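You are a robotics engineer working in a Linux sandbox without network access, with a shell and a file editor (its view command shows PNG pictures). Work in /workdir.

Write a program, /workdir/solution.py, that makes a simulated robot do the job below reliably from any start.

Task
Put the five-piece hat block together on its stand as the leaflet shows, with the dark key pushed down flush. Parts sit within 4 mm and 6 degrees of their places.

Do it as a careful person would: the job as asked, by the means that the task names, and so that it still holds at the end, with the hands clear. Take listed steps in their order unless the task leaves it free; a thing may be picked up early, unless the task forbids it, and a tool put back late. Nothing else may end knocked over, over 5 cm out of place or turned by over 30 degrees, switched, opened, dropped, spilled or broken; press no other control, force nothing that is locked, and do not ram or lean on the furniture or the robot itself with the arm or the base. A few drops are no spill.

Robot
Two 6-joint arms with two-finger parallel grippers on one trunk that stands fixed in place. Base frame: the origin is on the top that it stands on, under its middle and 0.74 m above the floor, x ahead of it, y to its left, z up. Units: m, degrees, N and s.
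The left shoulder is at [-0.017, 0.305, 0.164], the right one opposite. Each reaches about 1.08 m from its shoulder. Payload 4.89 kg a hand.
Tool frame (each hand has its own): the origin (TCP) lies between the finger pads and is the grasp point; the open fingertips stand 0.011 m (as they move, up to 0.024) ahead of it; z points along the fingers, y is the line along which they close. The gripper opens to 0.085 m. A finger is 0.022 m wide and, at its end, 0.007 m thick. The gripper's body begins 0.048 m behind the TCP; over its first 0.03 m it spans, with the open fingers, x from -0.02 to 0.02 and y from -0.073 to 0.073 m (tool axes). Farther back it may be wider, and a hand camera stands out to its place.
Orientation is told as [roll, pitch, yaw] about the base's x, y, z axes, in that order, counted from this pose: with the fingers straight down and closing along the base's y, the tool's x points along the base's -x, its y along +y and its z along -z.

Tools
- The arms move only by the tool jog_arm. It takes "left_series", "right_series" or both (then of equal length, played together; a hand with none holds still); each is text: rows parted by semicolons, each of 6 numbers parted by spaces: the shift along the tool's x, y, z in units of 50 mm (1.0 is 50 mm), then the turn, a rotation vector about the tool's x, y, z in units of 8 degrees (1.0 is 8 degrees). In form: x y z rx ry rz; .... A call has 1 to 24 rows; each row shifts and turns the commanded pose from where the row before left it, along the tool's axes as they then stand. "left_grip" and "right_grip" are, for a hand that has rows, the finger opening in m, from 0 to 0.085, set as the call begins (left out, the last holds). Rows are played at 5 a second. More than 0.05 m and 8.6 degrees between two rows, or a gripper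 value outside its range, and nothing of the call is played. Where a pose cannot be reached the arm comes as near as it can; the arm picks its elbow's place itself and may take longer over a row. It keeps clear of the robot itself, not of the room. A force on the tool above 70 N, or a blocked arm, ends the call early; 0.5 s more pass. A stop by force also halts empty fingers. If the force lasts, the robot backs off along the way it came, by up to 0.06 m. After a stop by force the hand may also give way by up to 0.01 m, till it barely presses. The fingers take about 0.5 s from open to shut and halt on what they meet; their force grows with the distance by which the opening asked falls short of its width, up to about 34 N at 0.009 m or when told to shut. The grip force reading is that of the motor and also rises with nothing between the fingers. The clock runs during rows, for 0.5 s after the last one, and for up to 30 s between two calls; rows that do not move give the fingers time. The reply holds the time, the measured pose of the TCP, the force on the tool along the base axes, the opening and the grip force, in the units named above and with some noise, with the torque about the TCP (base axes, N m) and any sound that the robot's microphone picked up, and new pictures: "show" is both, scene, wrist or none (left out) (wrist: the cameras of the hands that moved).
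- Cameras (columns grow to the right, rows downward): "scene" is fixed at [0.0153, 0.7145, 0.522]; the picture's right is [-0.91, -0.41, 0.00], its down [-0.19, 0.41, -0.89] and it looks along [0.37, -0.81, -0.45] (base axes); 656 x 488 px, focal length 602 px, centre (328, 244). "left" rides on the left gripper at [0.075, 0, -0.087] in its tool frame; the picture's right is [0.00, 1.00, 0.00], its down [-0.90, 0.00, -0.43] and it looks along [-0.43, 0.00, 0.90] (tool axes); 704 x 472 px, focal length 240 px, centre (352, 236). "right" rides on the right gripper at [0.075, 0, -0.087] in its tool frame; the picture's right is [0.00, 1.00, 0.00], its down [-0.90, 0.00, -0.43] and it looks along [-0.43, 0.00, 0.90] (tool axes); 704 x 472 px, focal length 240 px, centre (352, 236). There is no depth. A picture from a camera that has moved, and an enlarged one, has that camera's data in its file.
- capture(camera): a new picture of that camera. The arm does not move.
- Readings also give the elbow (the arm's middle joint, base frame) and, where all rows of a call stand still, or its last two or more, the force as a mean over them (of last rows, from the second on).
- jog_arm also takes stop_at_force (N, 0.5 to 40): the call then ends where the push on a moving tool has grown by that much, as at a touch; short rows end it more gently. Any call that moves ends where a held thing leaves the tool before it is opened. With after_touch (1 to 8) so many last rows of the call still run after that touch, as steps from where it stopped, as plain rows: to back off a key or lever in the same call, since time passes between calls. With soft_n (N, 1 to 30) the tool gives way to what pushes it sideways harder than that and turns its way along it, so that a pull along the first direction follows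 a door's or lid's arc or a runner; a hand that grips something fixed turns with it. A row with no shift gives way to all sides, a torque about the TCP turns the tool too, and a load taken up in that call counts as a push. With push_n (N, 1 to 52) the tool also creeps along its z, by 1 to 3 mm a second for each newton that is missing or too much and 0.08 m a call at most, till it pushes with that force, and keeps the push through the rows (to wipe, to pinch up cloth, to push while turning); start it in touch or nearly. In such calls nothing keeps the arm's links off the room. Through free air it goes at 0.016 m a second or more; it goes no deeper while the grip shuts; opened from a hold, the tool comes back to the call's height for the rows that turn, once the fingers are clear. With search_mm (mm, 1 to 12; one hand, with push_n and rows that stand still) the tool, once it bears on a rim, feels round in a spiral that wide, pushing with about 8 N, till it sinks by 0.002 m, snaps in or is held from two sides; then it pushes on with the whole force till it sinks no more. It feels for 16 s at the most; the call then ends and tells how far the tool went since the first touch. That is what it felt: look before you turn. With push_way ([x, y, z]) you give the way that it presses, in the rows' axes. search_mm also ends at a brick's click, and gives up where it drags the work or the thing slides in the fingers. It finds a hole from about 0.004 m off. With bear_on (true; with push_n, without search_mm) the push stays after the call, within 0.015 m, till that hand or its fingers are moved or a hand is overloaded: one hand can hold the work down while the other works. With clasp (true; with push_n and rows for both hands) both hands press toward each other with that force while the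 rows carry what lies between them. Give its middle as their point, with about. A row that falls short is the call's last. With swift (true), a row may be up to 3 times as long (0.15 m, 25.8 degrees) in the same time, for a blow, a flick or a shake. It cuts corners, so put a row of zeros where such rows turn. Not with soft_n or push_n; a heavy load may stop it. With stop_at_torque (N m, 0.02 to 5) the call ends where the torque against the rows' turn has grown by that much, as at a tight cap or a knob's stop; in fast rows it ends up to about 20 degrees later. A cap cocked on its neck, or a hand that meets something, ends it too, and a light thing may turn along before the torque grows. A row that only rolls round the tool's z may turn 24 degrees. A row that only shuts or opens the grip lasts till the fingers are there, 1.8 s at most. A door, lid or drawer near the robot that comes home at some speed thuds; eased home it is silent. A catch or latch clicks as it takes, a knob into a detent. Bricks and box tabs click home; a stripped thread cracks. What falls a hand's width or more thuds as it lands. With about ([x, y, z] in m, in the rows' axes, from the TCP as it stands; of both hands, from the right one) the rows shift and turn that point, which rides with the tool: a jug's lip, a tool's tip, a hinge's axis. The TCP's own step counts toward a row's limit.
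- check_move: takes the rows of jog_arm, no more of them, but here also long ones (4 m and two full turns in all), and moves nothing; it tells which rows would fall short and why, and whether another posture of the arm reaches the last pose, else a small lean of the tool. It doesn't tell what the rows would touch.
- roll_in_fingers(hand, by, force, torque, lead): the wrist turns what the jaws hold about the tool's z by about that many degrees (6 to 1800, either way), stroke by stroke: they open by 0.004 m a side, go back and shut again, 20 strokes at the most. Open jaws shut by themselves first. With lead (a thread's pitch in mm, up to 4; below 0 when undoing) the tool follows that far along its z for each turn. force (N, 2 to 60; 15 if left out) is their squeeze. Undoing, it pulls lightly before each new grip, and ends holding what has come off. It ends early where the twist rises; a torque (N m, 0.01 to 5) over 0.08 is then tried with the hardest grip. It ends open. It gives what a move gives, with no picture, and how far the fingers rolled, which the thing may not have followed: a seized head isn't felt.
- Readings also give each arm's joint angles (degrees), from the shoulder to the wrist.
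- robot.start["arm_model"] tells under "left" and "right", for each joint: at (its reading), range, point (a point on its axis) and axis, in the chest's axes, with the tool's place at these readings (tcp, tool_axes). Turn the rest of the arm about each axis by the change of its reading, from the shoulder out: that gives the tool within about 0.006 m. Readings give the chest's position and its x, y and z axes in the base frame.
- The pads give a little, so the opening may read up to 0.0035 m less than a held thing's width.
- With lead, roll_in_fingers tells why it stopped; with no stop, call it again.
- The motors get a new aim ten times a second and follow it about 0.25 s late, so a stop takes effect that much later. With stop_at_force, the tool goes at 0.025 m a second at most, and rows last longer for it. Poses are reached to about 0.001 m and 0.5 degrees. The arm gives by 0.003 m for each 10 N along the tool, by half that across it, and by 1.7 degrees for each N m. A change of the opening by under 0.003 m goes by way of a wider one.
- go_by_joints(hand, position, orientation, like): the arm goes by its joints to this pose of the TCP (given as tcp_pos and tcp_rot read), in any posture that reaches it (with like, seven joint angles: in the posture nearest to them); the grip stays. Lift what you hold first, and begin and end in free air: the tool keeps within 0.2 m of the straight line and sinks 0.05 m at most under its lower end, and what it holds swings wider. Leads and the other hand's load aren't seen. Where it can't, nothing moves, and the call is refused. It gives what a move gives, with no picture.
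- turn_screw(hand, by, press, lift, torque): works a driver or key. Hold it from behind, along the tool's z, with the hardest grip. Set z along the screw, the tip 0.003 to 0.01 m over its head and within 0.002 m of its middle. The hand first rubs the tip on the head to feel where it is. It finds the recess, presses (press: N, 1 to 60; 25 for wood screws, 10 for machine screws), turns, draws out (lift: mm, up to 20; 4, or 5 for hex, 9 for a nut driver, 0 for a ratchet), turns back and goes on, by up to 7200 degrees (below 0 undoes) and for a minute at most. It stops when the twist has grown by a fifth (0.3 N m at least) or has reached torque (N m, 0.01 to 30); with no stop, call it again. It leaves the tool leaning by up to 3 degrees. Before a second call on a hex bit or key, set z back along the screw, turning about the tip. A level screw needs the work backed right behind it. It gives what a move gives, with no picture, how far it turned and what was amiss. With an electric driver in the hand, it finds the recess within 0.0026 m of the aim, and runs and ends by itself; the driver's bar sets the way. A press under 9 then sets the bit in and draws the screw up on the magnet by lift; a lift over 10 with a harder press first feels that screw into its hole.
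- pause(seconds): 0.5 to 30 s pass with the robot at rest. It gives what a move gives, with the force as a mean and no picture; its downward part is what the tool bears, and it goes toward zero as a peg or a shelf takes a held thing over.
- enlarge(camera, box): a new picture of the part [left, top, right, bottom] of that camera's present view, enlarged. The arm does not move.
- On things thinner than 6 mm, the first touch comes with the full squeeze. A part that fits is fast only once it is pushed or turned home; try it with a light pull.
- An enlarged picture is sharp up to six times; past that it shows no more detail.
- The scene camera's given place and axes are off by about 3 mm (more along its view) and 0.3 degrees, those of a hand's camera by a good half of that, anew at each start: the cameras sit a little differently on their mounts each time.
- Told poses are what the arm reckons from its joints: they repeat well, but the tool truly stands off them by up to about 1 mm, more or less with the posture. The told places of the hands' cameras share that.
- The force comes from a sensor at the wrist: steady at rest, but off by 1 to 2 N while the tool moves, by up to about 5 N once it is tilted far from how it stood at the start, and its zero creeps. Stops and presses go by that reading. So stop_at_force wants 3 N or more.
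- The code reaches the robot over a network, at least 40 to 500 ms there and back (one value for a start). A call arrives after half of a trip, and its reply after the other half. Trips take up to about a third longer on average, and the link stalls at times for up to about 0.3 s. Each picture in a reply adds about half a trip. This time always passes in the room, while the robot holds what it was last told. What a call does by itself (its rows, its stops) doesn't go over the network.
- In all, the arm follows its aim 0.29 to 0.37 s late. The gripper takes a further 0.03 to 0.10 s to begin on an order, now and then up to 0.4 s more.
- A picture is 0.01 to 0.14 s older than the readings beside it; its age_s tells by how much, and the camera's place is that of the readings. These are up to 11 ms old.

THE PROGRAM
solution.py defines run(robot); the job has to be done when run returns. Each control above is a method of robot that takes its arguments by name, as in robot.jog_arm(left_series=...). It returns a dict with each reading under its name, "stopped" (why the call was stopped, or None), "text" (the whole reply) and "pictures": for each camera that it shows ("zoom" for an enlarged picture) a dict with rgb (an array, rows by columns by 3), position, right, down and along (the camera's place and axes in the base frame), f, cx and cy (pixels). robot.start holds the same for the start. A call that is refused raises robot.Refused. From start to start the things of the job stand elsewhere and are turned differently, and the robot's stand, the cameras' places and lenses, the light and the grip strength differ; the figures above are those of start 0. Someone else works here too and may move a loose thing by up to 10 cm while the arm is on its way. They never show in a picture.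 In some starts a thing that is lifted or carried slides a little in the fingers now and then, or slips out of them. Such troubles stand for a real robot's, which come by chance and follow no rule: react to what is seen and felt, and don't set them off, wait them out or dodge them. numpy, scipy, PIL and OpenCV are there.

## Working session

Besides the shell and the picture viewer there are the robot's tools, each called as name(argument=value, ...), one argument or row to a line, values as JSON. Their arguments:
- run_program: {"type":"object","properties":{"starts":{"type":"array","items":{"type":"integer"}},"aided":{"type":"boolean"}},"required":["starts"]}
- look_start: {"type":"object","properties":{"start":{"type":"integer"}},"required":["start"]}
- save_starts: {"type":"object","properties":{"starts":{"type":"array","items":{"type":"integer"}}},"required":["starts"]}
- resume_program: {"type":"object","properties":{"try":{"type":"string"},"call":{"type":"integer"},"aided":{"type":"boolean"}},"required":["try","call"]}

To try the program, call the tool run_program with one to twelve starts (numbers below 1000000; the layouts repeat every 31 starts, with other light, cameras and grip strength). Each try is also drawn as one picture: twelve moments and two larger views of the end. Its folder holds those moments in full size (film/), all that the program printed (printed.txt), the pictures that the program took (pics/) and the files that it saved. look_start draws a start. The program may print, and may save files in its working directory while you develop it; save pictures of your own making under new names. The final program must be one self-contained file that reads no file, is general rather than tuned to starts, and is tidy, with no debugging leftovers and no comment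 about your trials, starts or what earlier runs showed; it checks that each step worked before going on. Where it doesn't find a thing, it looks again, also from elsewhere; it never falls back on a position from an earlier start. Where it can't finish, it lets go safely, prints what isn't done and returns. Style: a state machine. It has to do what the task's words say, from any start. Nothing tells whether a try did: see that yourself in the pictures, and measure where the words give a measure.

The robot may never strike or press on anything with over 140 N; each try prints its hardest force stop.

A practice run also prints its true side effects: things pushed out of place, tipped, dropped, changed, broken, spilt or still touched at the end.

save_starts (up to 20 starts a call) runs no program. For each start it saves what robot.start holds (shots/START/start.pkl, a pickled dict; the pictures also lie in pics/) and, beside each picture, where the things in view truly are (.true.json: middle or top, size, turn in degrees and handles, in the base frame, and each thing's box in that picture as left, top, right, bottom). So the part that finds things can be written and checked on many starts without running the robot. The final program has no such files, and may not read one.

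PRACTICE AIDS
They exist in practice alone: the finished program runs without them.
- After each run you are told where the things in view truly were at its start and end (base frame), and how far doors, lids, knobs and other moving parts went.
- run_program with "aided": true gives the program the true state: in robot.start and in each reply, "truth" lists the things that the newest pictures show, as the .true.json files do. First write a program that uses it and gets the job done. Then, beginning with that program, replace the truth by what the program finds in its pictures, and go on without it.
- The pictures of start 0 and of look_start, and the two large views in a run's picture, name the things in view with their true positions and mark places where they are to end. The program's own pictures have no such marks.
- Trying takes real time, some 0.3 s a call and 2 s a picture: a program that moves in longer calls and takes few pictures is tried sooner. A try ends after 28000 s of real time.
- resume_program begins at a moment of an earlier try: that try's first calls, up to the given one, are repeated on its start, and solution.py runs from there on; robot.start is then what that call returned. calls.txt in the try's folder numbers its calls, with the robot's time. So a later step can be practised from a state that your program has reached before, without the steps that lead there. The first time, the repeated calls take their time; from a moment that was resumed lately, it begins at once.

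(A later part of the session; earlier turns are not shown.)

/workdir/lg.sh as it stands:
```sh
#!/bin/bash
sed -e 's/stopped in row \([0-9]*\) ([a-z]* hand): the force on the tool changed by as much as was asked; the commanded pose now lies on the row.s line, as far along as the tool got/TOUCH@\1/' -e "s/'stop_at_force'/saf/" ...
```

run_program(
  starts=[192,213,190,201,205,206,208,210,214,216,194,200],
)

```text
start 192: the program ran to its end; ended at 760 s after 403 calls; force stops 0; side effects: none; picture: runs/038_start192/film.png
truly, at the start (base frame, m): hat block stand middle [0.295, 0.11, 0.015], turned -90.0 degrees; oval block collar middle [0.281, 0.376, 0.02], turned -86.0 degrees; brass block peg middle [0.281, 0.376, 0.032], turned -86.0 degrees; long block piece middle [0.174, -0.206, 0.063], turned 168.0 degrees; short block piece middle [0.482, -0.239, 0.055], turned -98.0 degrees; long block piece middle [0.346, -0.416, 0.029], turned -175.0 degrees; short block piece middle [0.301, -0.196, 0.063], turned 152.0 degrees; hat block leaflet middle [0.558, 0.083, 0.133], turned -90.0 degrees; block piece board middle [0.3, -0.185, 0.004], turned -90.0 degrees; collar board middle [0.281, 0.376, 0.01], turned -86.0 degrees
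truly, at the end (base frame, m): hat block stand middle [0.295, 0.11, 0.015], turned -90.0 degrees; oval block collar middle [0.295, 0.11, 0.036], turned -90.0 degrees; brass block peg middle [0.296, 0.11, 0.03], turned -82.0 degrees; long block piece middle [0.174, -0.206, 0.063], turned 168.0 degrees; short block piece middle [0.359, 0.11, 0.085], turned -90.0 degrees; long block piece middle [0.347, -0.417, 0.029], turned -138.0 degrees; short block piece middle [0.232, 0.109, 0.085], turned 90.0 degrees; dark block key middle [0.106, -0.02, 0.055], turned 151.0 degrees; block piece board middle [0.3, -0.185, 0.004], turned -90.0 degrees
Setback: the right arm was stopped on its way: stopped in row 13 (right hand): the held thing left the tool; the commanded pose is now the measured one
The short piece is not where it was.
CRASH k_setup
    raise ValueError(
        f'List at {_block_format_index(bottom_index)} cannot be empty'
    )
ValueError: List at arrays cannot be empty

start 213: the program ran to its end; ended at 699 s after 325 calls; force stops 0; side effects: none; picture: runs/038_start213/film.png
truly, at the start (base frame, m): hat block stand middle [0.319, 0.059, 0.015], turned -83.0 degrees; oval block collar middle [0.35, 0.335, 0.02], turned -90.0 degrees; brass block peg middle [0.35, 0.335, 0.032], turned -90.0 degrees; long block piece middle [0.395, -0.398, 0.061], turned -1.0 degrees; short block piece middle [0.138, -0.105, 0.022], turned 68.0 degrees; long block piece middle [0.38, -0.14, 0.063], turned 90.0 degrees; short block piece middle [0.37, -0.24, 0.063], turned -36.0 degrees; dark block key middle [0.149, -0.29, 0.032], turned -95.0 degrees; block piece board middle [0.35, -0.235, 0.004], turned -90.0 degrees; hat block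 leaflet middle [0.609, 0.077, 0.133], turned -91.0 degrees; collar board middle [0.35, 0.335, 0.01], turned -90.0 degrees
truly, at the end (base frame, m): hat block stand middle [0.319, 0.059, 0.015], turned -83.0 degrees; oval block collar middle [0.319, 0.06, 0.036], turned -81.0 degrees; brass block peg middle [0.319, 0.059, 0.03], turned -172.0 degrees; long block piece middle [0.395, -0.398, 0.061], turned -1.0 degrees; short block piece middle [0.124, 0.014, 0.022], turned 37.0 degrees; long block piece middle [0.38, -0.14, 0.063], turned 90.0 degrees; short block piece middle [0.255, 0.052, 0.085], turned 97.0 degrees; dark block key middle [0.149, -0.29, 0.032], turned -95.0 degrees
The short piece is not where it was.
There is no way to take the short piece.
There is no way to take the short piece.
There is no way to take the short piece.
There is no way to take the short piece.
Not done, still to be put in place: short piece, long piece, long piece, key.

start 190: the program ran to its end; ended at 851 s after 492 calls; force stops 0; side effects: none; picture: runs/038_start190/film.png
truly, at the start (base frame, m): hat block stand middle [0.295, 0.01, 0.015], turned -90.0 degrees; oval block collar middle [0.252, 0.316, 0.02], turned -7.0 degrees; brass block peg middle [0.178, 0.17, 0.032], turned -120.0 degrees; long block piece middle [0.365, -0.419, 0.063], turned -132.0 degrees; short block piece middle [0.092, -0.115, 0.055], turned 45.0 degrees; long block piece middle [0.399, -0.259, 0.063], turned -83.0 degrees; short block piece middle [0.012, -0.217, 0.055], turned 171.0 degrees; dark block key middle [0.195, -0.323, 0.063], turned -113.0 degrees; hat block leaflet middle [0.55, 0.01, 0.133], turned -90.0 degrees; block piece board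 middle [0.3, -0.285, 0.004], turned -90.0 degrees
truly, at the end (base frame, m): hat block stand middle [0.295, 0.01, 0.015], turned -90.0 degrees; oval block collar middle [0.295, 0.011, 0.036], turned -90.0 degrees; brass block peg middle [0.295, 0.01, 0.03], turned -133.0 degrees; long block piece middle [0.295, 0.063, 0.085], turned 90.0 degrees; short block piece middle [0.231, 0.01, 0.085], turned 90.0 degrees; long block piece middle [0.295, -0.041, 0.085], turned -90.0 degrees; short block piece middle [0.358, 0.01, 0.085], turned -90.0 degrees; dark block key middle [0.295, 0.01, 0.085], turned -91.0 degrees
The hat block is together.

start 201: the program ran to its end; ended at 934 s after 495 calls; force stops 0; side effects: none; picture: runs/038_start201/film.png
truly, at the start (base frame, m): hat block stand middle [0.337, 0.053, 0.015], turned -101.0 degrees; oval block collar middle [0.35, 0.385, 0.02], turned -96.0 degrees; brass block peg middle [0.29, 0.216, 0.032], turned 146.0 degrees; long block piece middle [0.337, -0.38, 0.063], turned 57.0 degrees; short block piece middle [0.588, -0.22, 0.055], turned -98.0 degrees; long block piece middle [0.325, -0.16, 0.063], turned 95.0 degrees; short block piece middle [0.124, -0.249, 0.022], turned -3.0 degrees; dark block key middle [0.384, -0.255, 0.063], turned 116.0 degrees; hat block leaflet middle [0.6, 0.06, 0.133], turned -90.0 degrees; collar board middle [0.35, 0.335, 0.01], turned -90.0 degrees
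truly, at the end (base frame, m): hat block stand middle [0.337, 0.053, 0.015], turned -101.0 degrees; oval block collar middle [0.337, 0.052, 0.036], turned -100.0 degrees; brass block peg middle [0.336, 0.053, 0.03], turned 125.0 degrees; long block piece middle [0.327, 0.002, 0.085], turned -101.0 degrees; short block piece middle [0.399, 0.04, 0.085], turned -101.0 degrees; long block piece middle [0.347, 0.102, 0.085], turned 79.0 degrees; short block piece middle [0.275, 0.065, 0.085], turned 79.0 degrees; dark block key middle [0.336, 0.053, 0.085], turned 78.0 degrees
Setback: the right arm was stopped on its way: stopped in row 22 (right hand): the held thing left the tool; the commanded pose is now the measured one
The short piece is not where it was.
The hat block is together.

start 205: the program ran to its end; ended at 1061 s after 562 calls; force stops 0; side effects: none; picture: runs/038_start205/film.png
truly, at the start (base frame, m): hat block stand middle [0.315, 0.062, 0.015], turned -93.0 degrees; oval block collar middle [0.337, 0.336, 0.02], turned -96.0 degrees; brass block peg middle [0.337, 0.336, 0.032], turned -96.0 degrees; long block piece middle [0.331, -0.368, 0.063], turned 77.0 degrees; short block piece middle [0.247, -0.244, 0.063], turned 104.0 degrees; long block piece middle [0.371, -0.139, 0.063], turned 92.0 degrees; short block piece middle [0.123, -0.158, 0.055], turned -112.0 degrees; dark block key middle [0.221, -0.153, 0.063], turned -98.0 degrees; hat block leaflet middle [0.6, 0.06, 0.133], turned -90.0 degrees; block piece board middle [0.344, -0.235, 0.004], turned -88.0 degrees; collar board middle [0.337, 0.336, 0.01], turned -96.0 degrees
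truly, at the end (base frame, m): hat block stand middle [0.315, 0.062, 0.015], turned -93.0 degrees; oval block collar middle [0.315, 0.062, 0.036], turned -93.0 degrees; long block piece middle [0.313, 0.01, 0.085], turned -93.0 degrees; short block piece middle [0.252, 0.066, 0.085], turned 87.0 degrees; long block piece middle [0.319, 0.113, 0.085], turned 87.0 degrees; short block piece middle [0.378, 0.058, 0.085], turned -94.0 degrees; dark block key middle [0.315, 0.063, 0.085], turned -93.0 degrees
The collar is not where it was.
Setback: the key slipped out
The key is not where it was.
The hat block is together.

start 206: the program ran to its end; ended at 240 s after 108 calls; force stops 0; side effects: none; picture: runs/038_start206/film.png
truly, at the start (base frame, m): hat block stand middle [0.358, 0.062, 0.015], turned -88.0 degrees; oval block collar middle [0.327, 0.343, 0.02], turned -97.0 degrees; brass block peg middle [0.349, 0.196, 0.017], turned 160.0 degrees; long block piece middle [0.303, -0.37, 0.063], turned -65.0 degrees; short block piece middle [0.457, -0.347, 0.063], turned -6.0 degrees; long block piece middle [0.273, -0.115, 0.063], turned 98.0 degrees; short block piece middle [0.455, -0.224, 0.063], turned -65.0 degrees; dark block key middle [0.333, -0.221, 0.063], turned 157.0 degrees; hat block leaflet middle [0.6, 0.06, 0.133], turned -90.0 degrees; collar board middle [0.327, 0.343, 0.01], turned -97.0 degrees; block piece board middle [0.343, -0.238, 0.004], turned -91.0 degrees
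truly, at the end (base frame, m): hat block stand middle [0.357, 0.062, 0.015], turned -88.0 degrees; oval block collar middle [0.327, 0.343, 0.02], turned -97.0 degrees; brass block peg middle [0.358, 0.061, 0.03], turned 169.0 degrees; long block piece middle [0.303, -0.37, 0.063], turned -65.0 degrees; short block piece middle [0.457, -0.347, 0.063], turned -6.0 degrees; long block piece middle [0.273, -0.115, 0.063], turned 98.0 degrees; short block piece middle [0.455, -0.224, 0.063], turned -65.0 degrees; dark block key middle [0.333, -0.221, 0.063], turned 157.0 degrees; collar board middle [0.327, 0.343, 0.01], turned -97.0 degrees; hat block leaflet middle [0.6, 0.06, 0.133], turned -90.0 degrees; block piece board middle [0.343, -0.238, 0.004], turned -91.0 degrees
CRASH k_setup
    raise ValueError(
        f'List at {_block_format_index(bottom_index)} cannot be empty'
    )
ValueError: List at arrays cannot be empty

start 208: the program ran to its end; ended at 1021 s after 538 calls; force stops 0; side effects: none; picture: runs/038_start208/film.png
truly, at the start (base frame, m): hat block stand middle [0.29, 0.068, 0.015], turned -93.0 degrees; oval block collar middle [0.295, 0.34, 0.02], turned -89.0 degrees; brass block peg middle [0.23, 0.193, 0.008], turned -20.0 degrees; long block piece middle [0.362, -0.389, 0.062], turned -16.0 degrees; short block piece middle [0.512, -0.216, 0.055], turned 84.0 degrees; long block piece middle [0.33, -0.14, 0.063], turned 90.0 degrees; short block piece middle [0.062, -0.173, 0.055], turned -89.0 degrees; dark block key middle [0.186, -0.108, 0.063], turned -161.0 degrees; hat block leaflet middle [0.558, 0.071, 0.133], turned -91.0 degrees; block piece board middle [0.3, -0.235, 0.004], turned -90.0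 degrees; collar board middle [0.295, 0.34, 0.01], turned -89.0 degrees
truly, at the end (base frame, m): hat block stand middle [0.29, 0.068, 0.015], turned -93.0 degrees; oval block collar middle [0.291, 0.068, 0.036], turned -92.0 degrees; brass block peg middle [0.29, 0.068, 0.03], turned 177.0 degrees; long block piece middle [0.288, 0.017, 0.085], turned -93.0 degrees; short block piece middle [0.227, 0.072, 0.085], turned 86.0 degrees; long block piece middle [0.294, 0.12, 0.085], turned 87.0 degrees; short block piece middle [0.355, 0.065, 0.085], turned -94.0 degrees; dark block key middle [0.29, 0.068, 0.085], turned -93.0 degrees
The hat block is together.

start 210: the program ran to its end; ended at 480 s after 212 calls; force stops 0; side effects: none; picture: runs/038_start210/film.png
truly, at the start (base frame, m): hat block stand middle [0.345, 0.01, 0.015], turned -90.0 degrees; oval block collar middle [0.319, 0.346, 0.02], turned 160.0 degrees; brass block peg middle [0.292, 0.143, 0.008], turned 171.0 degrees; long block piece middle [0.384, -0.364, 0.063], turned -1.0 degrees; short block piece middle [0.563, -0.299, 0.055], turned 171.0 degrees; long block piece middle [0.362, -0.173, 0.063], turned 89.0 degrees; short block piece middle [0.302, -0.287, 0.063], turned -78.0 degrees; dark block key middle [0.194, -0.182, 0.063], turned -117.0 degrees; hat block leaflet middle [0.604, 0.034, 0.133], turned -91.0 degrees; block piece board middle [0.33, -0.267, 0.004], turned -91.0 degrees; collar board middle [0.337, 0.288, 0.01], turned -97.0 degrees
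truly, at the end (base frame, m): hat block stand middle [0.324, -0.001, 0.015], turned -91.0 degrees; oval block collar middle [0.319, 0.346, 0.02], turned 160.0 degrees; brass block peg middle [0.339, 0.189, 0.016], turned 70.0 degrees; long block piece middle [0.384, -0.364, 0.063], turned -1.0 degrees; short block piece middle [0.563, -0.299, 0.055], turned 171.0 degrees; long block piece middle [0.362, -0.173, 0.063], turned 89.0 degrees; short block piece middle [0.302, -0.287, 0.063], turned -78.0 degrees; dark block key middle [0.194, -0.182, 0.063], turned -117.0 degrees
Setback: the peg would not go in
Setback: there is no place for the peg
Setback: there is no place for the peg
Setback: there is no place for the peg
Setback: there is no place for the peg
Setback: there is no place for the peg
Setback: there is no place for the peg
Setback: there is no place for the peg
Setback: there is no place for the peg
Setback: there is no place for the peg
Setback: there is no place for the peg
Setback: there is no place for the peg
Setback: there is no place for the peg
Setback: there is no place for the peg
Setback: there is no place for the peg
Setback: there is no place for the peg
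Setback: there is no place for the peg
Setback: there is no place for the peg
Setback: there is no place for the peg
Setback: there is no place for the peg
Not done, still to be put in place: peg, collar, short piece, short piece, long piece, long piece, key.

start 214: the program ran to its end; ended at 1013 s after 502 calls; force stops 0; side effects: none; picture: runs/038_start214/film.png
truly, at the start (base frame, m): hat block stand middle [0.289, 0.054, 0.015], turned 4.0 degrees; oval block collar middle [0.333, 0.336, 0.02], turned -86.0 degrees; brass block peg middle [0.333, 0.336, 0.032], turned -86.0 degrees; long block piece middle [0.344, -0.442, 0.055], turned 93.0 degrees; short block piece middle [0.213, -0.325, 0.063], turned -53.0 degrees; long block piece middle [0.371, -0.151, 0.063], turned 87.0 degrees; short block piece middle [0.203, -0.238, 0.063], turned -44.0 degrees; dark block key middle [0.546, -0.217, 0.055], turned 57.0 degrees; hat block leaflet middle [0.607, 0.067, 0.133], turned -89.0 degrees; block piece board middle [0.335, -0.244, 0.004], turned -93.0 degrees; collar board middle [0.333, 0.336, 0.01], turned -86.0 degrees
truly, at the end (base frame, m): hat block stand middle [0.289, 0.054, 0.015], turned 4.0 degrees; oval block collar middle [0.289, 0.053, 0.036], turned -176.0 degrees; brass block peg middle [0.289, 0.054, 0.03], turned -180.0 degrees; long block piece middle [0.341, 0.057, 0.085], turned 4.0 degrees; short block piece middle [0.293, -0.01, 0.085], turned -177.0 degrees; long block piece middle [0.239, 0.05, 0.085], turned -176.0 degrees; short block piece middle [0.285, 0.117, 0.085], turned 3.0 degrees; dark block key middle [0.29, 0.054, 0.085], turned -177.0 degrees
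Setback: the collar did not come up
The collar is not where it was.
The hat block is together.

start 216: the program ran to its end; ended at 963 s after 526 calls; force stops 0; side effects: none; picture: runs/038_start216/film.png
truly, at the start (base frame, m): hat block stand middle [0.295, 0.06, 0.015], turned -90.0 degrees; oval block collar middle [0.263, 0.363, 0.02], turned -79.0 degrees; brass block peg middle [0.237, 0.202, 0.024], turned 29.0 degrees; long block piece middle [0.329, -0.393, 0.062], turned 175.0 degrees; short block piece middle [0.057, -0.127, 0.055], turned 10.0 degrees; long block piece middle [0.411, -0.227, 0.063], turned -82.0 degrees; short block piece middle [0.221, -0.2, 0.063], turned -167.0 degrees; dark block key middle [0.164, -0.107, 0.063], turned 126.0 degrees; hat block leaflet middle [0.561, 0.058, 0.133], turned -91.0 degrees; block piece board middle [0.3, -0.235, 0.004], turned -90.0 degrees
truly, at the end (base frame, m): hat block stand middle [0.295, 0.06, 0.015], turned -90.0 degrees; oval block collar middle [0.295, 0.06, 0.036], turned -91.0 degrees; brass block peg middle [0.294, 0.06, 0.03], turned 16.0 degrees; long block piece middle [0.294, 0.111, 0.085], turned 90.0 degrees; short block piece middle [0.231, 0.06, 0.085], turned 91.0 degrees; long block piece middle [0.295, 0.008, 0.085], turned -89.0 degrees; short block piece middle [0.358, 0.06, 0.085], turned -90.0 degrees; dark block key middle [0.294, 0.06, 0.085], turned 91.0 degrees
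Setback: the right arm was stopped on its way: stopped in row 7 (right hand): the held thing left the tool; the commanded pose is now the measured one
The short piece is not where it was.
Setback: the right arm was stopped on its way: stopped in row 8 (right hand): the held thing left the tool; the commanded pose is now the measured one
The key is not where it was.
The hat block is together.

start 194: the program ran to its end; ended at 913 s after 508 calls; force stops 0; side effects: none; picture: runs/038_start194/film.png
truly, at the start (base frame, m): hat block stand middle [0.339, -0.002, 0.015], turned -90.0 degrees; oval block collar middle [0.302, 0.319, 0.02], turned 156.0 degrees; brass block peg middle [0.406, 0.141, 0.024], turned 53.0 degrees; long block piece middle [0.328, -0.48, 0.059], turned -62.0 degrees; short block piece middle [0.544, -0.322, 0.022], turned -81.0 degrees; long block piece middle [0.198, -0.18, 0.063], turned -103.0 degrees; short block piece middle [0.153, -0.28, 0.059], turned 62.0 degrees; dark block key middle [0.286, -0.301, 0.063], turned 40.0 degrees; hat block leaflet middle [0.6, 0.01, 0.133], turned -90.0 degrees; block piece board middle [0.326, -0.305, 0.004], turned -92.0 degrees
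truly, at the end (base frame, m): hat block stand middle [0.303, 0.04, 0.015], turned -90.0 degrees; oval block collar middle [0.302, 0.04, 0.036], turned 90.0 degrees; brass block peg middle [0.303, 0.04, 0.03], turned 45.0 degrees; long block piece middle [0.303, 0.092, 0.085], turned 90.0 degrees; short block piece middle [0.366, 0.04, 0.085], turned -90.0 degrees; long block piece middle [0.302, -0.012, 0.085], turned -90.0 degrees; short block piece middle [0.239, 0.041, 0.085], turned 90.0 degrees; dark block key middle [0.302, 0.04, 0.085], turned 90.0 degrees
Setback: the stand is not seen where it should be
The stand is not where it was.
The hat block is together.

start 200: the program ran to its end; ended at 1159 s after 684 calls; force stops 0; side effects: none; picture: runs/038_start200/film.png
truly, at the start (base frame, m): hat block stand middle [0.301, 0.099, 0.015], turned -91.0 degrees; oval block collar middle [0.29, 0.392, 0.02], turned -91.0 degrees; brass block peg middle [0.35, 0.249, 0.024], turned -120.0 degrees; long block piece middle [0.398, -0.367, 0.058], turned -78.0 degrees; short block piece middle [0.511, -0.203, 0.022], turned -89.0 degrees; long block piece middle [0.202, -0.076, 0.063], turned -99.0 degrees; short block piece middle [0.041, -0.175, 0.055], turned 4.0 degrees; dark block key middle [0.273, -0.409, 0.027], turned -75.0 degrees; hat block leaflet middle [0.551, 0.103, 0.133], turned -90.0 degrees; block piece board middle [0.3, -0.185, 0.004], turned -90.0 degrees
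truly, at the end (base frame, m): hat block stand middle [0.301, 0.099, 0.015], turned -91.0 degrees; oval block collar middle [0.301, 0.099, 0.036], turned -92.0 degrees; brass block peg middle [0.301, 0.098, 0.03], turned -157.0 degrees; long block piece middle [0.299, 0.048, 0.085], turned -91.0 degrees; short block piece middle [0.364, 0.097, 0.085], turned -92.0 degrees; long block piece middle [0.303, 0.151, 0.085], turned 88.0 degrees; short block piece middle [0.238, 0.101, 0.085], turned 89.0 degrees; dark block key middle [0.301, 0.099, 0.085], turned -91.0 degrees
Setback: the right arm was stopped on its way: stopped in row 2 (right hand): the held thing left the tool; the commanded pose is now the measured one
The short piece is not where it was.
Setback: the right arm was stopped on its way: stopped in row 12 (right hand): the held thing left the tool; the commanded pose is now the measured one
The short piece is not where it was.
The hat block is together.
```

```bash
cd /workdir && cp -r src src_038 && tail -32 runs/038_start206/log.txt | cut -c1-200; echo; tail -25 runs/038_start192/log.txt | cut -c1-200
```

```text
Traceback (most recent call last):
  File "solution.py", line 2334, in run
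    try: _run(Spy(robot))
         ~~~~^^^^^^^^^^^^
  File "solution.py", line 2252, in run
    Job(robot).run()
    ~~~~~~~~~~~~~~^^
  File "solution.py", line 1659, in run
    state = state()
  File "solution.py", line 2264, in g
    r=f(*a,**k); after(r,b,*a,**k); return r
  File "solution.py", line 2200, in check
    self.measure({self.stand: (STILL,)}, views)
    ~~~~~~~~~~~~^^^^^^^^^^^^^^^^^^^^^^^^^^^^^^^
  File "solution.py", line 1709, in measure
    quality = fit(freedom, views, self.known, riders=riders, **options)
  File "solution.py", line 2264, in g
    r=f(*a,**k); after(r,b,*a,**k); return r
  File "solution.py", line 608, in fit
    prior = np.linalg.inv(block_diag(*doubts, camera_doubt(views)))
                                              ~~~~~~~~~~~~^^^^^^^
  File "solution.py", line 593, in camera_doubt
    shared = np.block([[leeway(MOUNT, view.pose) * (view.hand == hand) for hand in HANDS] for view in views])
ValueError: List at arrays cannot be empty


    r=f(*a,**k); after(r,b,*a,**k); return r
  File "solution.py", line 1745, in review
    for thing in self.unseen(views):
                 ~~~~~~~~~~~^^^^^^^
  File "solution.py", line 2264, in g
    r=f(*a,**k); after(r,b,*a,**k); return r
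  File "solution.py", line 1726, in unseen
    share, length = fit({trial: (KNOWN,)}, views, self.cell.besides(thing), reaches)[trial]
                    ~~~^^^^^^^^^^^^^^^^^^^^^^^^^^^^^^^^^^^^^^^^^^^^^^^^^^^^^^^^^^^^^
  File "solution.py", line 2264, in g
    r=f(*a,**k); after(r,b,*a,**k); return r
  File "solution.py", line 608, in fit
    prior = np.linalg.inv(block_diag(*doubts, camera_doubt(views)))
                                              ~~~~~~~~~~~~^^^^^^^
  File "solution.py", line 593, in camera_doubt
    shared = np.block([[leeway(MOUNT, view.pose) * (view.hand == hand) for hand in HANDS] for view in views])
    arrays, list_ndim, result_ndim, final_size = _block_setup(arrays)
                                                 ~~~~~~~~~~~~^^^^^^^^
    raise ValueError(
        f'List at {_block_format_index(bottom_index)} cannot be empty'
    )
ValueError: List at arrays cannot be empty
```

```bash
cd /workdir && cat src/e_find.py
```

```text
# ---------------------------------------------------------------------------------------------
# Finding and measuring things
# ---------------------------------------------------------------------------------------------

# How far a thing may be from where it is thought to be: mm along x, y, z and degrees about them.
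FREE, KNOWN, SEATED = (20, 20, 10, 10, 10, 20), (4, 4, 1, 0.5, 0.5, 3), (2, 2, 0.5, 0.3, 0.3, 2)
FLAT, STILL = (20, 20, 0.1, 0.03, 0.03, 20), (4, 4, 0.1, 0.03, 0.03, 1)
IN_FINGERS = (1.2, 0.6, 3, 1.5, 2, 0.8)
# The same for a hand's camera: by how it sits on its mount, and by the arm's posture.
MOUNT, POSTURE = (1.5, 1.5, 2, 0.17, 0.17, 0.17), (0.8, 0.8, 0.8, 0.11, 0.11, 0.11)
# How far across an edge (mm) a fit looks for it, step by step.
CLOSE_REACHES = (4, 3, 2, 1.5, 1, 0.7, 0.5)
WIDE_REACHES = (8, 6, *CLOSE_REACHES)


def visible_edges(part, view, others):
    """Indices of the part's edge points that nothing hides in the view."""
    seen = part.shape.edges_seen_from(apply(inverse(part.pose), view.eye))
    seen = seen[view.shows(apply(part.pose, part.shape.points[seen]))]
    for other in others:
        if other is not part and other.pose is not None and len(seen):
            seen = seen[~other.hides(apply(part.pose, part.shape.points[seen]), view.eye)]
    return seen


def match_edges(part, seen, view, camera, reach):
    """For edge points of the part, the best picture edge across each within about the reach.

    Returns the points, the direction in space in which each is measured, how far the picture edge
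    lies that way, the size of a pixel there, a weight from 0 to 1, and how squarely each is seen.
    """
    points = apply(part.pose, part.shape.points[seen])
    local = apply(inverse(camera), points)
    tangents = part.shape.tangents[seen] @ (camera[:3, :3].T @ part.pose[:3, :3]).T
    plane = np.cross(local, tangents)
    facing = np.linalg.norm(plane, axis=1) / np.linalg.norm(local, axis=1)
    normals = unit(plane[:, :2])
    pixel = local[:, 2] / view.focal * np.linalg.norm(unit(plane)[:, :2], axis=1) + 1e-9
    spread = np.hypot(reach / pixel, 0.5).clip(0, 20)[:, None]
    steps = np.arange(-1, 1.001, 1 / np.ceil(4 * np.median(spread) + 3)) * (2 * np.median(spread) + 1.5)
    u, v = (view.middle + view.focal * local[:, :2] / local[:, 2:]).T[..., None] + normals.T[..., None] * steps
    field = sample(view.edges, u, v)
    across, down = normals.T[..., None]
    power = field[..., 0] * (across ** 2 - down ** 2) + field[..., 1] * 2 * across * down
    aligned = (power / (np.linalg.norm(field, axis=2) + 1e-6)).clip(0)[:, 1:-1]
    before, here, after = power[:, :-2], power[:, 1:-1], power[:, 2:]
    summit = ((after - before) / (2 * (2 * here - before - after) + 1e-6)).clip(-0.5, 0.5)
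    offsets = steps[1:-1] + (steps[1] - steps[0]) * summit
    strength = ((here >= before) & (here > after)) * here.clip(0) / (here.clip(0) + 1)
    weights = strength * aligned ** 2 * np.exp(-0.5 * (offsets / spread) ** 2)
    best = np.arange(len(seen)), weights.argmax(1)
    directions = unit(plane) @ camera[:3, :3].T * np.sign(dot(plane[:, :2], normals))[:, None]
    return points, directions, offsets[best] * pixel, pixel, weights[best], facing


def leeway(spread, frame=np.eye(4)):
    """Twists, as columns, that each go as far along or about one axis of the frame as the spread says."""
    return np.kron(np.eye(2), frame[:3, :3]) * np.repeat([MM, np.radians(1)], 3) * spread


def camera_doubt(views):
    """The covariance of the views' poses: each is off by itself, and those of one hand share their mount's error."""
    own = block_diag(*(leeway(POSTURE) for _ in views))
    shared = np.block([[leeway(MOUNT, view.pose) * (view.hand == hand) for hand in HANDS] for view in views])
    return own @ own.T + shared @ shared.T


def fit(freedom, views, others=(), reaches=WIDE_REACHES, riders=()):
    """Move parts till their edges lie on those of the pictures; the cameras may give a little too.

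    freedom maps each part to how far it may be off: (x, y, z in mm, turns about x, y, z), along
    the base's axes or along those given after it. The riders move as one with the last part.
    Returns for each part the share of its edges in view that the pictures confirm, and how many
    metres of edge are in view.
    """
    parts, starts = list(freedom), [part.pose for part in freedom]
    bodies = [*enumerate(parts), *((len(parts) - 1, rider) for rider in riders)]
    doubts = [leeway(*given) @ leeway(*given).T for given in freedom.values()]
    prior = np.linalg.inv(block_diag(*doubts, camera_doubt(views)))
    cameras, seen = [view.pose for view in views], {}
    for step, reach in enumerate(reaches):
        back = [twist_between(part.pose, start, part.shape.centre) for part, start in zip(parts, starts)]
        back += [twist_between(camera, view.pose) for camera, view in zip(cameras, views)]
        matrix, pull = prior.copy(), prior @ np.concatenate(back)
        found = np.zeros((len(parts), 2))
        pivots = [part.centre for part in parts]
        for (i, part), (k, view) in itertools.product(bodies, enumerate(views)):
            if step % 3 == 0:
                seen[part, k] = visible_edges(part, view, {*parts, *others})
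            edges = seen[part, k]
            if len(edges) < 4:
                continue
            points, directions, offsets, pixel, weights, facing = match_edges(part, edges, view, cameras[k], reach * MM)
            lengths = part.shape.spacing * part.shape.showing[edges] * facing * np.minimum(1, 1.5 * MM / pixel)
            found[i] += lengths @ weights, lengths.sum()
            weights = weights * lengths / 0.008 / ((0.4 * pixel) ** 2 + (0.3 * MM) ** 2 + (0.3 * reach * MM) ** 2)
            rows = np.c_[directions, np.cross(points - pivots[i], directions),
                         -directions, np.cross(directions, points - view.eye)]
            slots = np.r_[6 * i + np.arange(6), 6 * (len(parts) + k) + np.arange(6)]
            matrix[np.ix_(slots, slots)] += rows.T @ (rows * weights[:, None])
            pull[slots] += rows.T @ (weights * offsets)
        twists = np.linalg.solve(matrix, pull).reshape(-1, 6)
        for i, part in bodies:
            part.pose = nudged(part.pose, twists[i], pivots[i])
        cameras = [nudged(camera, twist, camera[:3, 3]) for camera, twist in zip(cameras, twists[len(parts):])]
    for view, camera in zip(views, cameras):
        view.error = twist_between(np.eye(4), inverse(view.pose) @ camera)
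    return {part: (shown / (length + 0.02), length) for part, (shown, length) in zip(parts, found)}


def hanging(tool):
    """The frame at the TCP whose y axis is that of the fingers and whose z axis points down."""
    across = unit(np.cross(tool[:3, 1], -UP))
    return pose_of(tool[:3, 3], np.stack([across, tool[:3, 1], np.cross(across, tool[:3, 1])], 1))


def slid_pose(part, tool, view, others):
    """The pose of a held part: as before, unless the view clearly shows that it has slid."""
    frame, others, ranked = hanging(tool), [other for other in others if other is not part], []
    for x, z, angle in itertools.product((0, -8, 8), (0, 10, 20), (0, -12, 12)):
        start = frame @ shift(x * MM, 0, z * MM) @ turn("y", angle) @ inverse(frame) @ part.pose
        trial = Part(part.shape, start)
        share, _ = fit({trial: (IN_FINGERS, frame)}, [view], others, (6, 5, 4, 3, 2, 1.5, 1, 0.7))[trial]
        distance, angle = gap(part.pose, trial.pose, apply(inverse(part.pose), tool[:3, 3]))
        ranked.append((share - 2 * distance - 0.002 * angle - 0.06 * bool(ranked), trial.pose if ranked else start))
    return max(ranked, key=lambda entry: entry[0])[1]


def colour_of(part, views, others):
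    """The redness and the yellowness of what the pictures show where the part should be."""
    inner = apply(part.pose, part.shape.centre + 0.5 * (part.shape.skin - part.shape.centre))
    colours = [np.full((1, 3), 128)]
    for view in views:
        points = inner[view.shows(inner)]
        for other in others:
            points = points[~other.hides(points, view.eye)]
        pixels = view.project(points).round().astype(int)
        colours.append(view.rgb[pixels[:, 1], pixels[:, 0]])
    red, green, blue = np.vstack(colours).T
    return np.median((red - green) / (red - blue + 1).clip(1)), np.median((green - blue) / (green + 20))


class Search:
    """Looks for a shape anywhere in a region, in every way that it can stand or lie."""

    # For each round: the tolerance, the edge points tried, the poses kept and the variants made of each.
    ROUNDS = ((0.008, 40, 3000, 4), (0.008, 100, 1500, 6), (0.005, 100, 800, 8),
              (0.005, 120, 400, 10), (0.003, 140, 300, 10), (0.003, 140, 300, 0))

    def __init__(self, views, known):
        self.views, self.known, self.random = views, known, np.random.default_rng(0)
        self.ridges, self.masks, self.maps = [], [], {}
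        for view in views:
            mask = cv2.resize(np.uint8(np.isinf(view.robot_depth)), view.size, interpolation=cv2.INTER_NEAREST)
            ridges = view.ridges()
            for part in known:
                corners = apply(inverse(view.pose) @ part.pose, part.shape.corners)
                if part.shape.height > 0.04 and corners[:, 2].min() > 0.01:
                    pixels = view.project(apply(part.pose, part.shape.corners))
                    outline = cv2.convexHull(np.int32(pixels.clip(-5000, 5000)))
                    cv2.fillConvexPoly(mask, outline, 0)
                    cv2.polylines(mask, [outline], True, 0, 2)
                seen = visible_edges(part, view, ())
                along = part.shape.tangents[seen, None] * part.shape.spacing * np.array([[-0.6], [0.6]])
                strokes = view.project(apply(part.pose, part.shape.points[seen, None] + along))
                claimed = cv2.polylines(np.zeros_like(mask), np.int32(strokes.round()), False, 1, 4)
                ridges[claimed > 0] *= 0.2
            self.ridges.append(ridges * mask[..., None])
            self.masks.append(mask.astype(np.float32))

    def blurred(self, k, tolerance):
        if (k, tolerance) not in self.maps:
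            view = self.views[k]
            sigma = max(0.8, tolerance * view.focal / (1.1 * view.eye[2]))
            field = cv2.GaussianBlur(self.ridges[k], (0, 0), sigma) * sigma * 2.5
            field /= np.linalg.norm(field, axis=2, keepdims=True).clip(0.8)
            self.maps[k, tolerance] = np.dstack([field * self.masks[k][..., None], self.masks[k]]).astype(np.float32)
        return self.maps[k, tolerance]

    def support(self, shape, turns, places, tolerance, count):
        """For each pose, the share of the shape's edges that have picture edges near them."""
        marks = (np.arange(count) + self.random.random(count)) / count * shape.showing.sum()
        some = np.searchsorted(np.cumsum(shape.showing), marks)
        points, tangents = np.float32(shape.points[some]), np.float32(shape.tangents[some])
        first, second = np.float32(shape.first[some]), np.float32(shape.second[some])
        found, shown = np.zeros((2, len(places)))
        for k, view in enumerate(self.views):
            within = np.flatnonzero(view.shows(places + turns @ shape.centre) | (shape.radius > 0.1))
            for batch in np.array_split(within, len(within) // 500 + 1) if len(within) else ():
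                eyes = np.float32(np.einsum("nij,ni->nj", turns[batch], view.eye - places[batch]))
                front, back = eyes @ first.T > dot(first, points), eyes @ second.T > dot(second, points)
                seen = (shape.convex[some] & (front != back)) | (shape.sharp[some] & front & back)
                axes = np.float32(view.pose[:3, :3].T @ turns[batch]).transpose(1, 0, 2)
                x, y, z = axes @ points.T + np.float32(apply(inverse(view.pose), places[batch])).T[..., None]
                dx, dy, dz = axes @ tangents.T
                z = 1 / z.clip(0.02)
                x, y = x * z, y * z
                dx, dy = dx - x * dz, dy - y * dz
                middle, focal = np.float32(view.middle), float(view.focal)
                field = sample(self.blurred(k, tolerance), x * focal + middle[0], y * focal + middle[1])
                along = (field[..., 0] * (dy * dy - dx * dx) - 2 * field[..., 1] * dx * dy) / (dx * dx + dy * dy + 1e-9)
                worth = np.minimum(1, (view.focal * z[:, 0] / 600) ** 2) / seen.sum(1).clip(4)
                found[batch] += (along * seen).sum(1) * worth
                shown[batch] += (field[..., 2] * seen).sum(1) * worth
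        return found / (shown + 1)

    def brass(self, turns, places, tolerance):
        """For each pose of the peg, how much its axis shows the colour of brass."""
        points = places[:, None] + turns[:, None, :, 2] * np.linspace(0.1, 0.9, 5)[:, None] * PEG.height
        found, shown = np.zeros((2, len(places)))
        for view, mask in zip(self.views, self.masks):
            sigma = 0.4 * tolerance * view.focal / view.eye[2]
            brass = cv2.GaussianBlur((view.yellow * 4 - 1.4).clip(0, 1) * mask, (0, 0), sigma)
            for batch in np.array_split(np.arange(len(places)), len(places) // 20000 + 1):
                pixels = view.project(points[batch])
                found[batch] += sample(brass, pixels[..., 0], pixels[..., 1]).mean(1)
                shown[batch] += sample(mask, pixels[..., 0], pixels[..., 1]).mean(1)
        return found / (shown + 1)

    def grid(self, shape, low, high):
        """The turns and places of the shape at rest all over the region."""
        step = float(np.clip(shape.radius / 3.5, 0.008, 0.018))
        spots = np.mgrid[low[0]:high[0]:step, low[1]:high[1]:step].reshape(2, -1).T
        ground = np.full(len(spots), BOARD / 2)
        for thing in self.known:
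            covered = thing.shape.solids[0].distance(apply(inverse(thing.pose), np.c_[spots, ground])) < 0
            if thing.shape is STAND and shape not in FLAT_ON_TABLE:
                ground[covered] = PLATEAU
            elif thing.shape is LEAFLET and not covered.all():
                spots, ground = spots[~covered], ground[~covered]
        turns, places = [], []
        for rest in shape.rests:
            corners = apply(rest, shape.corners - shape.centre)
            twinned = any(np.allclose((rest @ twin @ rest.T)[:3, :3], HALF_TURN[:3, :3]) for twin in shape.twins)
            for heading in np.arange(0, 180 if twinned else 360, 360 if shape is PEG and rest[2, 2] > 0.9 else 20):
                axes = (turn("z", heading) @ rest)[:3, :3]
                turns.append(np.broadcast_to(axes, (len(spots), 3, 3)))
                places.append(np.c_[spots, ground - corners[:, 2].min()] - axes @ shape.centre)
        return np.concatenate(turns), np.concatenate(places)

    def candidates(self, shape, low, high, wanted):
        """The best few poses, bred from the grid: each round keeps the best of every patch and varies them."""
        turns, places = self.grid(shape, low, high)
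        for tolerance, count, keep, brood in self.ROUNDS:
            poses = turns, places, tolerance
            score = self.brass(*poses) if shape is PEG else self.support(shape, *poses, count)
            centres = places + turns @ shape.centre
            order = np.argsort(-score)[:20 * keep]
            cells = np.round(centres[order, :2] / 0.03) @ (1, 1000)
            sort = np.argsort(cells, kind="stable")
            rank = np.empty(len(order))
            rank[sort] = np.arange(len(order)) - np.searchsorted(cells[sort], cells[sort])
            order = order[rank < keep / 25][:keep]
            turns, centres = turns[order], centres[order]
            if brood:
                wobble = self.random.normal(size=(brood, len(order), 6)) * (np.arange(brood) > 0)[:, None, None]
                wobble = wobble.reshape(-1, 6) * tolerance * (0.6, 0.6, 0.3, 0.3, 0.3, 0.7)
                wobble[:, 3:] /= shape.radius
                turns = Rotation.from_rotvec(wobble[:, 3:]).as_matrix() @ np.tile(turns, (brood, 1, 1))
                centres = np.tile(centres, (brood, 1)) + wobble[:, :3]
            places = centres - turns @ shape.centre
        best = []
        for axes, place in zip(turns, places):
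            part = Part(shape, pose_of(place, axes))
            if len(best) < wanted and not any(part.like(other, 0.015, 25) for other in best):
                best.append(part)
        return best

    def best(self, shape, low, high, guesses=(), load=()):
        """The pose at which the shape is seen most surely, and how surely, from 0 to 1.

        guesses: poses to try besides; load: the parts that are seated on it.
        """
        found, most = None, 0.0
        poses = [*(part.pose for part in self.candidates(shape, low, high, 8)), *guesses]
        for pose, twin in itertools.product(poses, shape.twins if load else shape.twins[:1]):
            flat = shape in FLAT_ON_TABLE
            part = Part(shape, (shift(*pose[:2, 3]) @ turn("z", heading_of(pose)) if flat else pose) @ twin)
            riders = [Part(rider.shape, part.pose @ rider.seat) for rider in load]
            freedom = {part: (FLAT if flat else FREE,)}
            share, length = fit(freedom, self.views, [*self.known, *riders], riders=riders)[part]
            merit = share * length / (length + 6 * shape.radius)
            if merit > most and self.plausible(part):
                found, most = part.pose, merit
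        return found, most

    def plausible(self, part):
        """Whether it has the right colour, rests on something and is not inside another thing."""
        if any(other.shape is part.shape and part.like(other, 0.015, 25) for other in self.known):
            return False
        skin = apply(part.pose, part.shape.skin)
        nearest = min((other.distance(skin) for other in self.known), default=1)
        red, yellow = colour_of(part, self.views, self.known)
        coloured = {PEG: yellow > 0.36, KEY: red - yellow > 0.2, SHORT: red - yellow < 0.22, LONG: red - yellow < 0.22}
        rests = nearest > -0.009 and part.lowest > -0.008 and min(nearest, part.lowest) < 0.012
        return rests and coloured.get(part.shape, True)
```

```bash
cd /workdir && ./lg.sh 038_start206 | grep -v '^  File\|^    ' | tail -45 | cut -c1-200; echo ------; ./lg.sh 038_start192 | grep -B70 Traceback | cut -c1-220
```

```text
 peg q0.53/0.07 (356.5 61.6 64.9|0.5 -0.0 91.0) d [-0. 0.3 0. ] [-0.1 0.2 0. ]
 stand q0.67/0.84 (357.2 62.8 0.1|0.0 0.1 1.5) d [ 0.7 1.8 -0. ] [-0. -0. 0.8]
 play right 5 {saf: 6} -> None tcp [356.6 83.3 86.6] miss [-0.3 -0.1 0.7] F [ 2. -5.3 3.4] w 0.0156
 fit#5 [22]
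 peg q0.48/0.06 (356.7 63.1 39.1|0.6 -0.2 91.6) d [-0. 0.3 0.4] [-0.1 0.4 0. ]
 stand q0.68/0.77 (357.2 62.2 0.1|0.0 0.1 1.7) d [ 0. -0.6 -0. ] [-0. -0. 0.3]
 play right 1 {saf: 8} -> None tcp [357.5 82.6 85.1] miss [ 0.8 0.2 -0.5] F [ 2.4 -5.4 3.7] w 0.0156
 play right 2 {saf: 8} -> None tcp [357.2 82. 80.5] miss [ 0.5 -0.4 -0.1] F [ 2.5 -4.8 4. ] w 0.0156
 play right 18 {saf: 6, 'soft_n': 4} -> TOUCH@17 tcp [357.5 82. 53.6] miss [ 0.4 -0.2 7.9] F [ 2.1 -5.3 5. ] w 0.0156
== release real 511s cpu 58s
 play right 3 {} grip 0.028 -> None tcp [357.5 82. 53.6] miss [0. 0. 0.] F [ 2.4 -5.2 4.7] w 0.0276
== check real 516s cpu 58s
 play right 3 {} grip 0.085 -> None tcp [354.8 142.2 89.1] miss [-0.1 0. -0.1] F [ 2.6 -5.7 3.9] w 0.0848
Traceback (most recent call last):
 File "solution.py", line 2334, in run
 try: _run(Spy(robot))
 ~~~~^^^^^^^^^^^^
 File "solution.py", line 2252, in run
 Job(robot).run()
 ~~~~~~~~~~~~~~^^
 File "solution.py", line 1659, in run
 state = state()
 File "solution.py", line 2264, in g
 r=f(*a,**k); after(r,b,*a,**k); return r
 File "solution.py", line 2200, in check
 self.measure({self.stand: (STILL,)}, views)
 ~~~~~~~~~~~~^^^^^^^^^^^^^^^^^^^^^^^^^^^^^^^
 File "solution.py", line 1709, in measure
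 quality = fit(freedom, views, self.known, riders=riders, **options)
 File "solution.py", line 2264, in g
 r=f(*a,**k); after(r,b,*a,**k); return r
 File "solution.py", line 608, in fit
 prior = np.linalg.inv(block_diag(*doubts, camera_doubt(views)))
 ~~~~~~~~~~~~^^^^^^^
 File "solution.py", line 593, in camera_doubt
 shared = np.block([[leeway(MOUNT, view.pose) * (view.hand == hand) for hand in HANDS] for view in views])
ValueError: List at arrays cannot be empty

------
 play right 1 {saf: 8} -> None tcp [ 333.1 -159.7 110.9] miss [ 0.5 0. -0.3] F [-1.4 -2. -4.4] w 0.0433
 play right 2 {saf: 8} -> None tcp [ 333.2 -159.3 105.6] miss [0.6 0.4 0.4] F [-1.1 -1.9 -4.5] w 0.0433
 play right 10 {saf: 6, 'soft_n': 4} -> TOUCH@9 tcp [ 332.7 -159.5 95.4] miss [-0.2 -0.2 8.3] F [-1.7 -2.3 -2.4] w 0.0433
== release real 1063s cpu 75s
 play right 3 {} grip 0.055 -> None tcp [ 332.7 -159.5 95.4] miss [0. 0. 0.] F [-1.7 -2.3 -3.5] w 0.0558
 at call 323
== choose real 1066s cpu 75s
 plan right short piece 1 ('seat', '(325.8 -150.0 101.6|-179.9 0.6 -51.3)', '(294.9 110.7 30.3|-0.0 -0.1 -179.4)', 'cost 1.9', 0.069) 0.1s
== prepare real 1067s cpu 76s
 fit#36 [61, 62]
 short q0.88/0.50 (289.4 -103.7 8.4|0.1 -0.1 -51.4) d [-0.2 0.5 1.2] [-0.6 -0.5 -0.1]
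 fit#37 [61, 62]
 short q0.88/0.50 (288.8 -103.8 8.0|0.0 -0.0 -51.4) d [-0.5 -0.1 0. ] [-0. -0. 0.1]
 confirm#38 [] sta0.57/3.0 lon0.72/5.3 pie0.84/4.4 col0.63/2.0 sho0.84/3.6 key0.52/3.5
 plan right short piece 1 ('seat', '(325.0 -149.1 102.3|-180.0 -0.0 -51.4)', '(294.9 110.7 30.3|-0.0 -0.1 -179.4)', 'cost 1.7', 0.069) 0.1s
== approach real 1092s cpu 76s
 play right 3 {} grip 0.069 -> None tcp [284.7 -71.7 125.9] miss [ 0. 0. -0.1] F [-0.3 0.1 0.3] w 0.0694
 fit#39 [64]
 short q0.83/0.23 (288.9 -104.7 8.3|0.0 -0.0 -51.3) d [ 0.2 -0.8 0.3] [-0. -0. 0.1]
 at call 340
== take real 1102s cpu 77s
 play right 12 {saf: 6} -> None tcp [ 324.3 -150.3 103.1] miss [-0.9 -0.4 0.6] F [-0.4 0. -0.2] w 0.0694
 play right 1 {} grip 0.047 -> None tcp [ 325.3 -149.7 103. ] miss [-0.1 0.1 0.8] F [-0.3 -0.1 -0.7] w 0.0476
 play right 3 {} grip 0.000 -> None tcp [ 325.2 -149.7 103.1] miss [-0.1 0. 0.1] F [-1. -0.4 2. ] w 0.0433
== carry real 1117s cpu 77s
 at call 349
== put real 1132s cpu 77s
 fit#40 [65]
 short q0.64/0.18 (301.4 111.5 79.8|-0.4 0.1 -179.2) d [ 0.5 0.1 -0.4] [ 0.1 -0.3 0. ]
 stand q0.68/1.51 (294.3 110.1 0.3|0.0 0.1 0.2) d [-0.5 -0.7 0. ] [-0. 0. -0.5]
 play right 4 {saf: 6} -> None tcp [241.4 109.5 151.4] miss [-0.1 -0.2 -0.2] F [-0.4 0.2 -1.7] w 0.0433
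 fit#41 [66]
 short q0.66/0.18 (299.3 109.3 56.2|0.2 -0.3 179.9) d [0.2 0.1 0.6] [-0. 0.1 0. ]
 stand q0.69/1.46 (294.5 110.1 0.3|0.0 0.1 -0.1) d [ 0.1 -0. 0. ] [-0. -0. -0.2]
 play right 1 {saf: 8} -> None tcp [241.4 109.5 151.7] miss [ 0.1 -0.3 0.7] F [-0.4 0. -1.7] w 0.0433
 play right 6 {saf: 8} -> None tcp [239.4 109.9 128.2] miss [-0.9 0.1 0.2] F [-0.5 0.2 -1.6] w 0.0433
 play right 1 {saf: 8} -> None tcp [236.3 109.8 127.4] miss [ 0.3 -0. -0.6] F [-0.2 -0.1 -1.8] w 0.0433
 play right 6 {saf: 6, 'soft_n': 4} -> TOUCH@5 tcp [235.5 109.1 125. ] miss [0.1 0.3 8.3] F [-0.3 0. 0.2] w 0.0433
== release real 1167s cpu 78s
 play right 3 {} grip 0.055 -> None tcp [235.5 109.1 125. ] miss [0. 0. 0.] F [-0.3 0. -0.4] w 0.0558
== check real 1171s cpu 78s
 play right 3 {} grip 0.085 -> None tcp [235.6 109. 194.9] miss [-0.1 0.1 -0.2] F [-0.2 0. -0.7] w 0.085
 fit#42 [67, 68]
 stand q0.69/5.42 (296.2 110.4 0.3|0.0 0.1 0.5) d [1.7 0.4 0. ] [-0. 0. 0.5]
 fit#43 [67, 68]
 stand q0.73/2.24 (296.3 110.4 0.2|0.0 0.1 0.3) d [ 0.1 0. -0. ] [-0. 0. -0.2]
 peg q0.46/0.15 (296.7 109.9 5.6|0.0 -0.1 179.6) d [ 0. 0.2 -0. ] [ 0. 0. -0.]
 collar q0.67/1.74 (296.5 110.6 23.7|0.2 -0.1 -0.2) d [-0.2 -0.1 0.1] [0.2 0. 0.1]
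 short q0.71/0.67 (295.7 109.1 30.0|-0.1 -0.3 179.7) d [0.2 0.1 0.2] [ 0.2 0.4 -0.6]
 short q0.76/0.69 (297.4 109.5 30.2|-0.0 -0.2 0.4) d [0.1 0.1 0.2] [ 0.2 -0. 0.1]
 confirm#44 [] sta0.64/7.0 lon0.37/2.6 lon0.52/6.1 pie0.65/5.3 col0.67/3.6 col0.41/7.1 sho0.53/6.2 sho0.60/5.0 key0.42/4.7 peg0.43/3.2
 at call 378
== choose real 1190s cpu 79s
== prepare real 1191s cpu 80s
 fit#45 [70, 71, 72]
 long p q0.64/1.99 (346.4 -362.3 -20.0|89.9 -0.3 -1.0) d [ 0.1 -0.5 1.9] [ 1.4 -0.3 0. ]
 confirm#46 [] lon0.61/5.4 lon0.67/4.5 pie0.65/5.7
== approach real 1243s cpu 81s
 play left 3 {} grip 0.080 -> None tcp [ 459.6 -329.3 135.8] miss [0.1 0. 0. ] F [ 1.6 -2. -1.1] w 0.0803
 fit#47 [74]
 long p q0.59/0.72 (346.3 -363.3 -20.2|89.8 -0.1 -1.1) d [-0.1 -0.9 -0.2] [-0. 0.2 -0.1]
 at call 398
== drag real 1253s cpu 81s
 play left 22 {saf: 4} -> TOUCH@21 tcp [ 345.9 -417.7 60.8] miss [ 0.7 -0.5 14.6] F [ 1.3 -1.3 0.9] w 0.0807
 play left 5 {'push_n': 10} -> None tcp [ 346. -417.9 60.1] miss [ 0.1 -0.2 -0.7] F [ 0.4 -2.1 9.3] w 0.0819
 play left 24 {'push_n': 10} -> stopped in row 15 (left hand): the held thing left the tool; the commanded pose is now the measured one tcp [ 344.3 -422.7 60.9] miss [-1.5 5.5 0.8] F [ 0.5 -0.7 2.2] w 0.0803
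 call 401 joints [ 62.6 66. 28.9 95. 89.7 141.6]
== review real 1268s cpu 81s
 play left 3 {} -> the arm fell short tcp [ 344.1 -421.2 178.3] miss [ -0.5 1.9 -25.1] F [ 1. -0.6 -0.3] w 0.0796
 call 403 joints [ 62.6 70.9 1.8 73.1 89.7 141.6]
Traceback (most recent call last):
```

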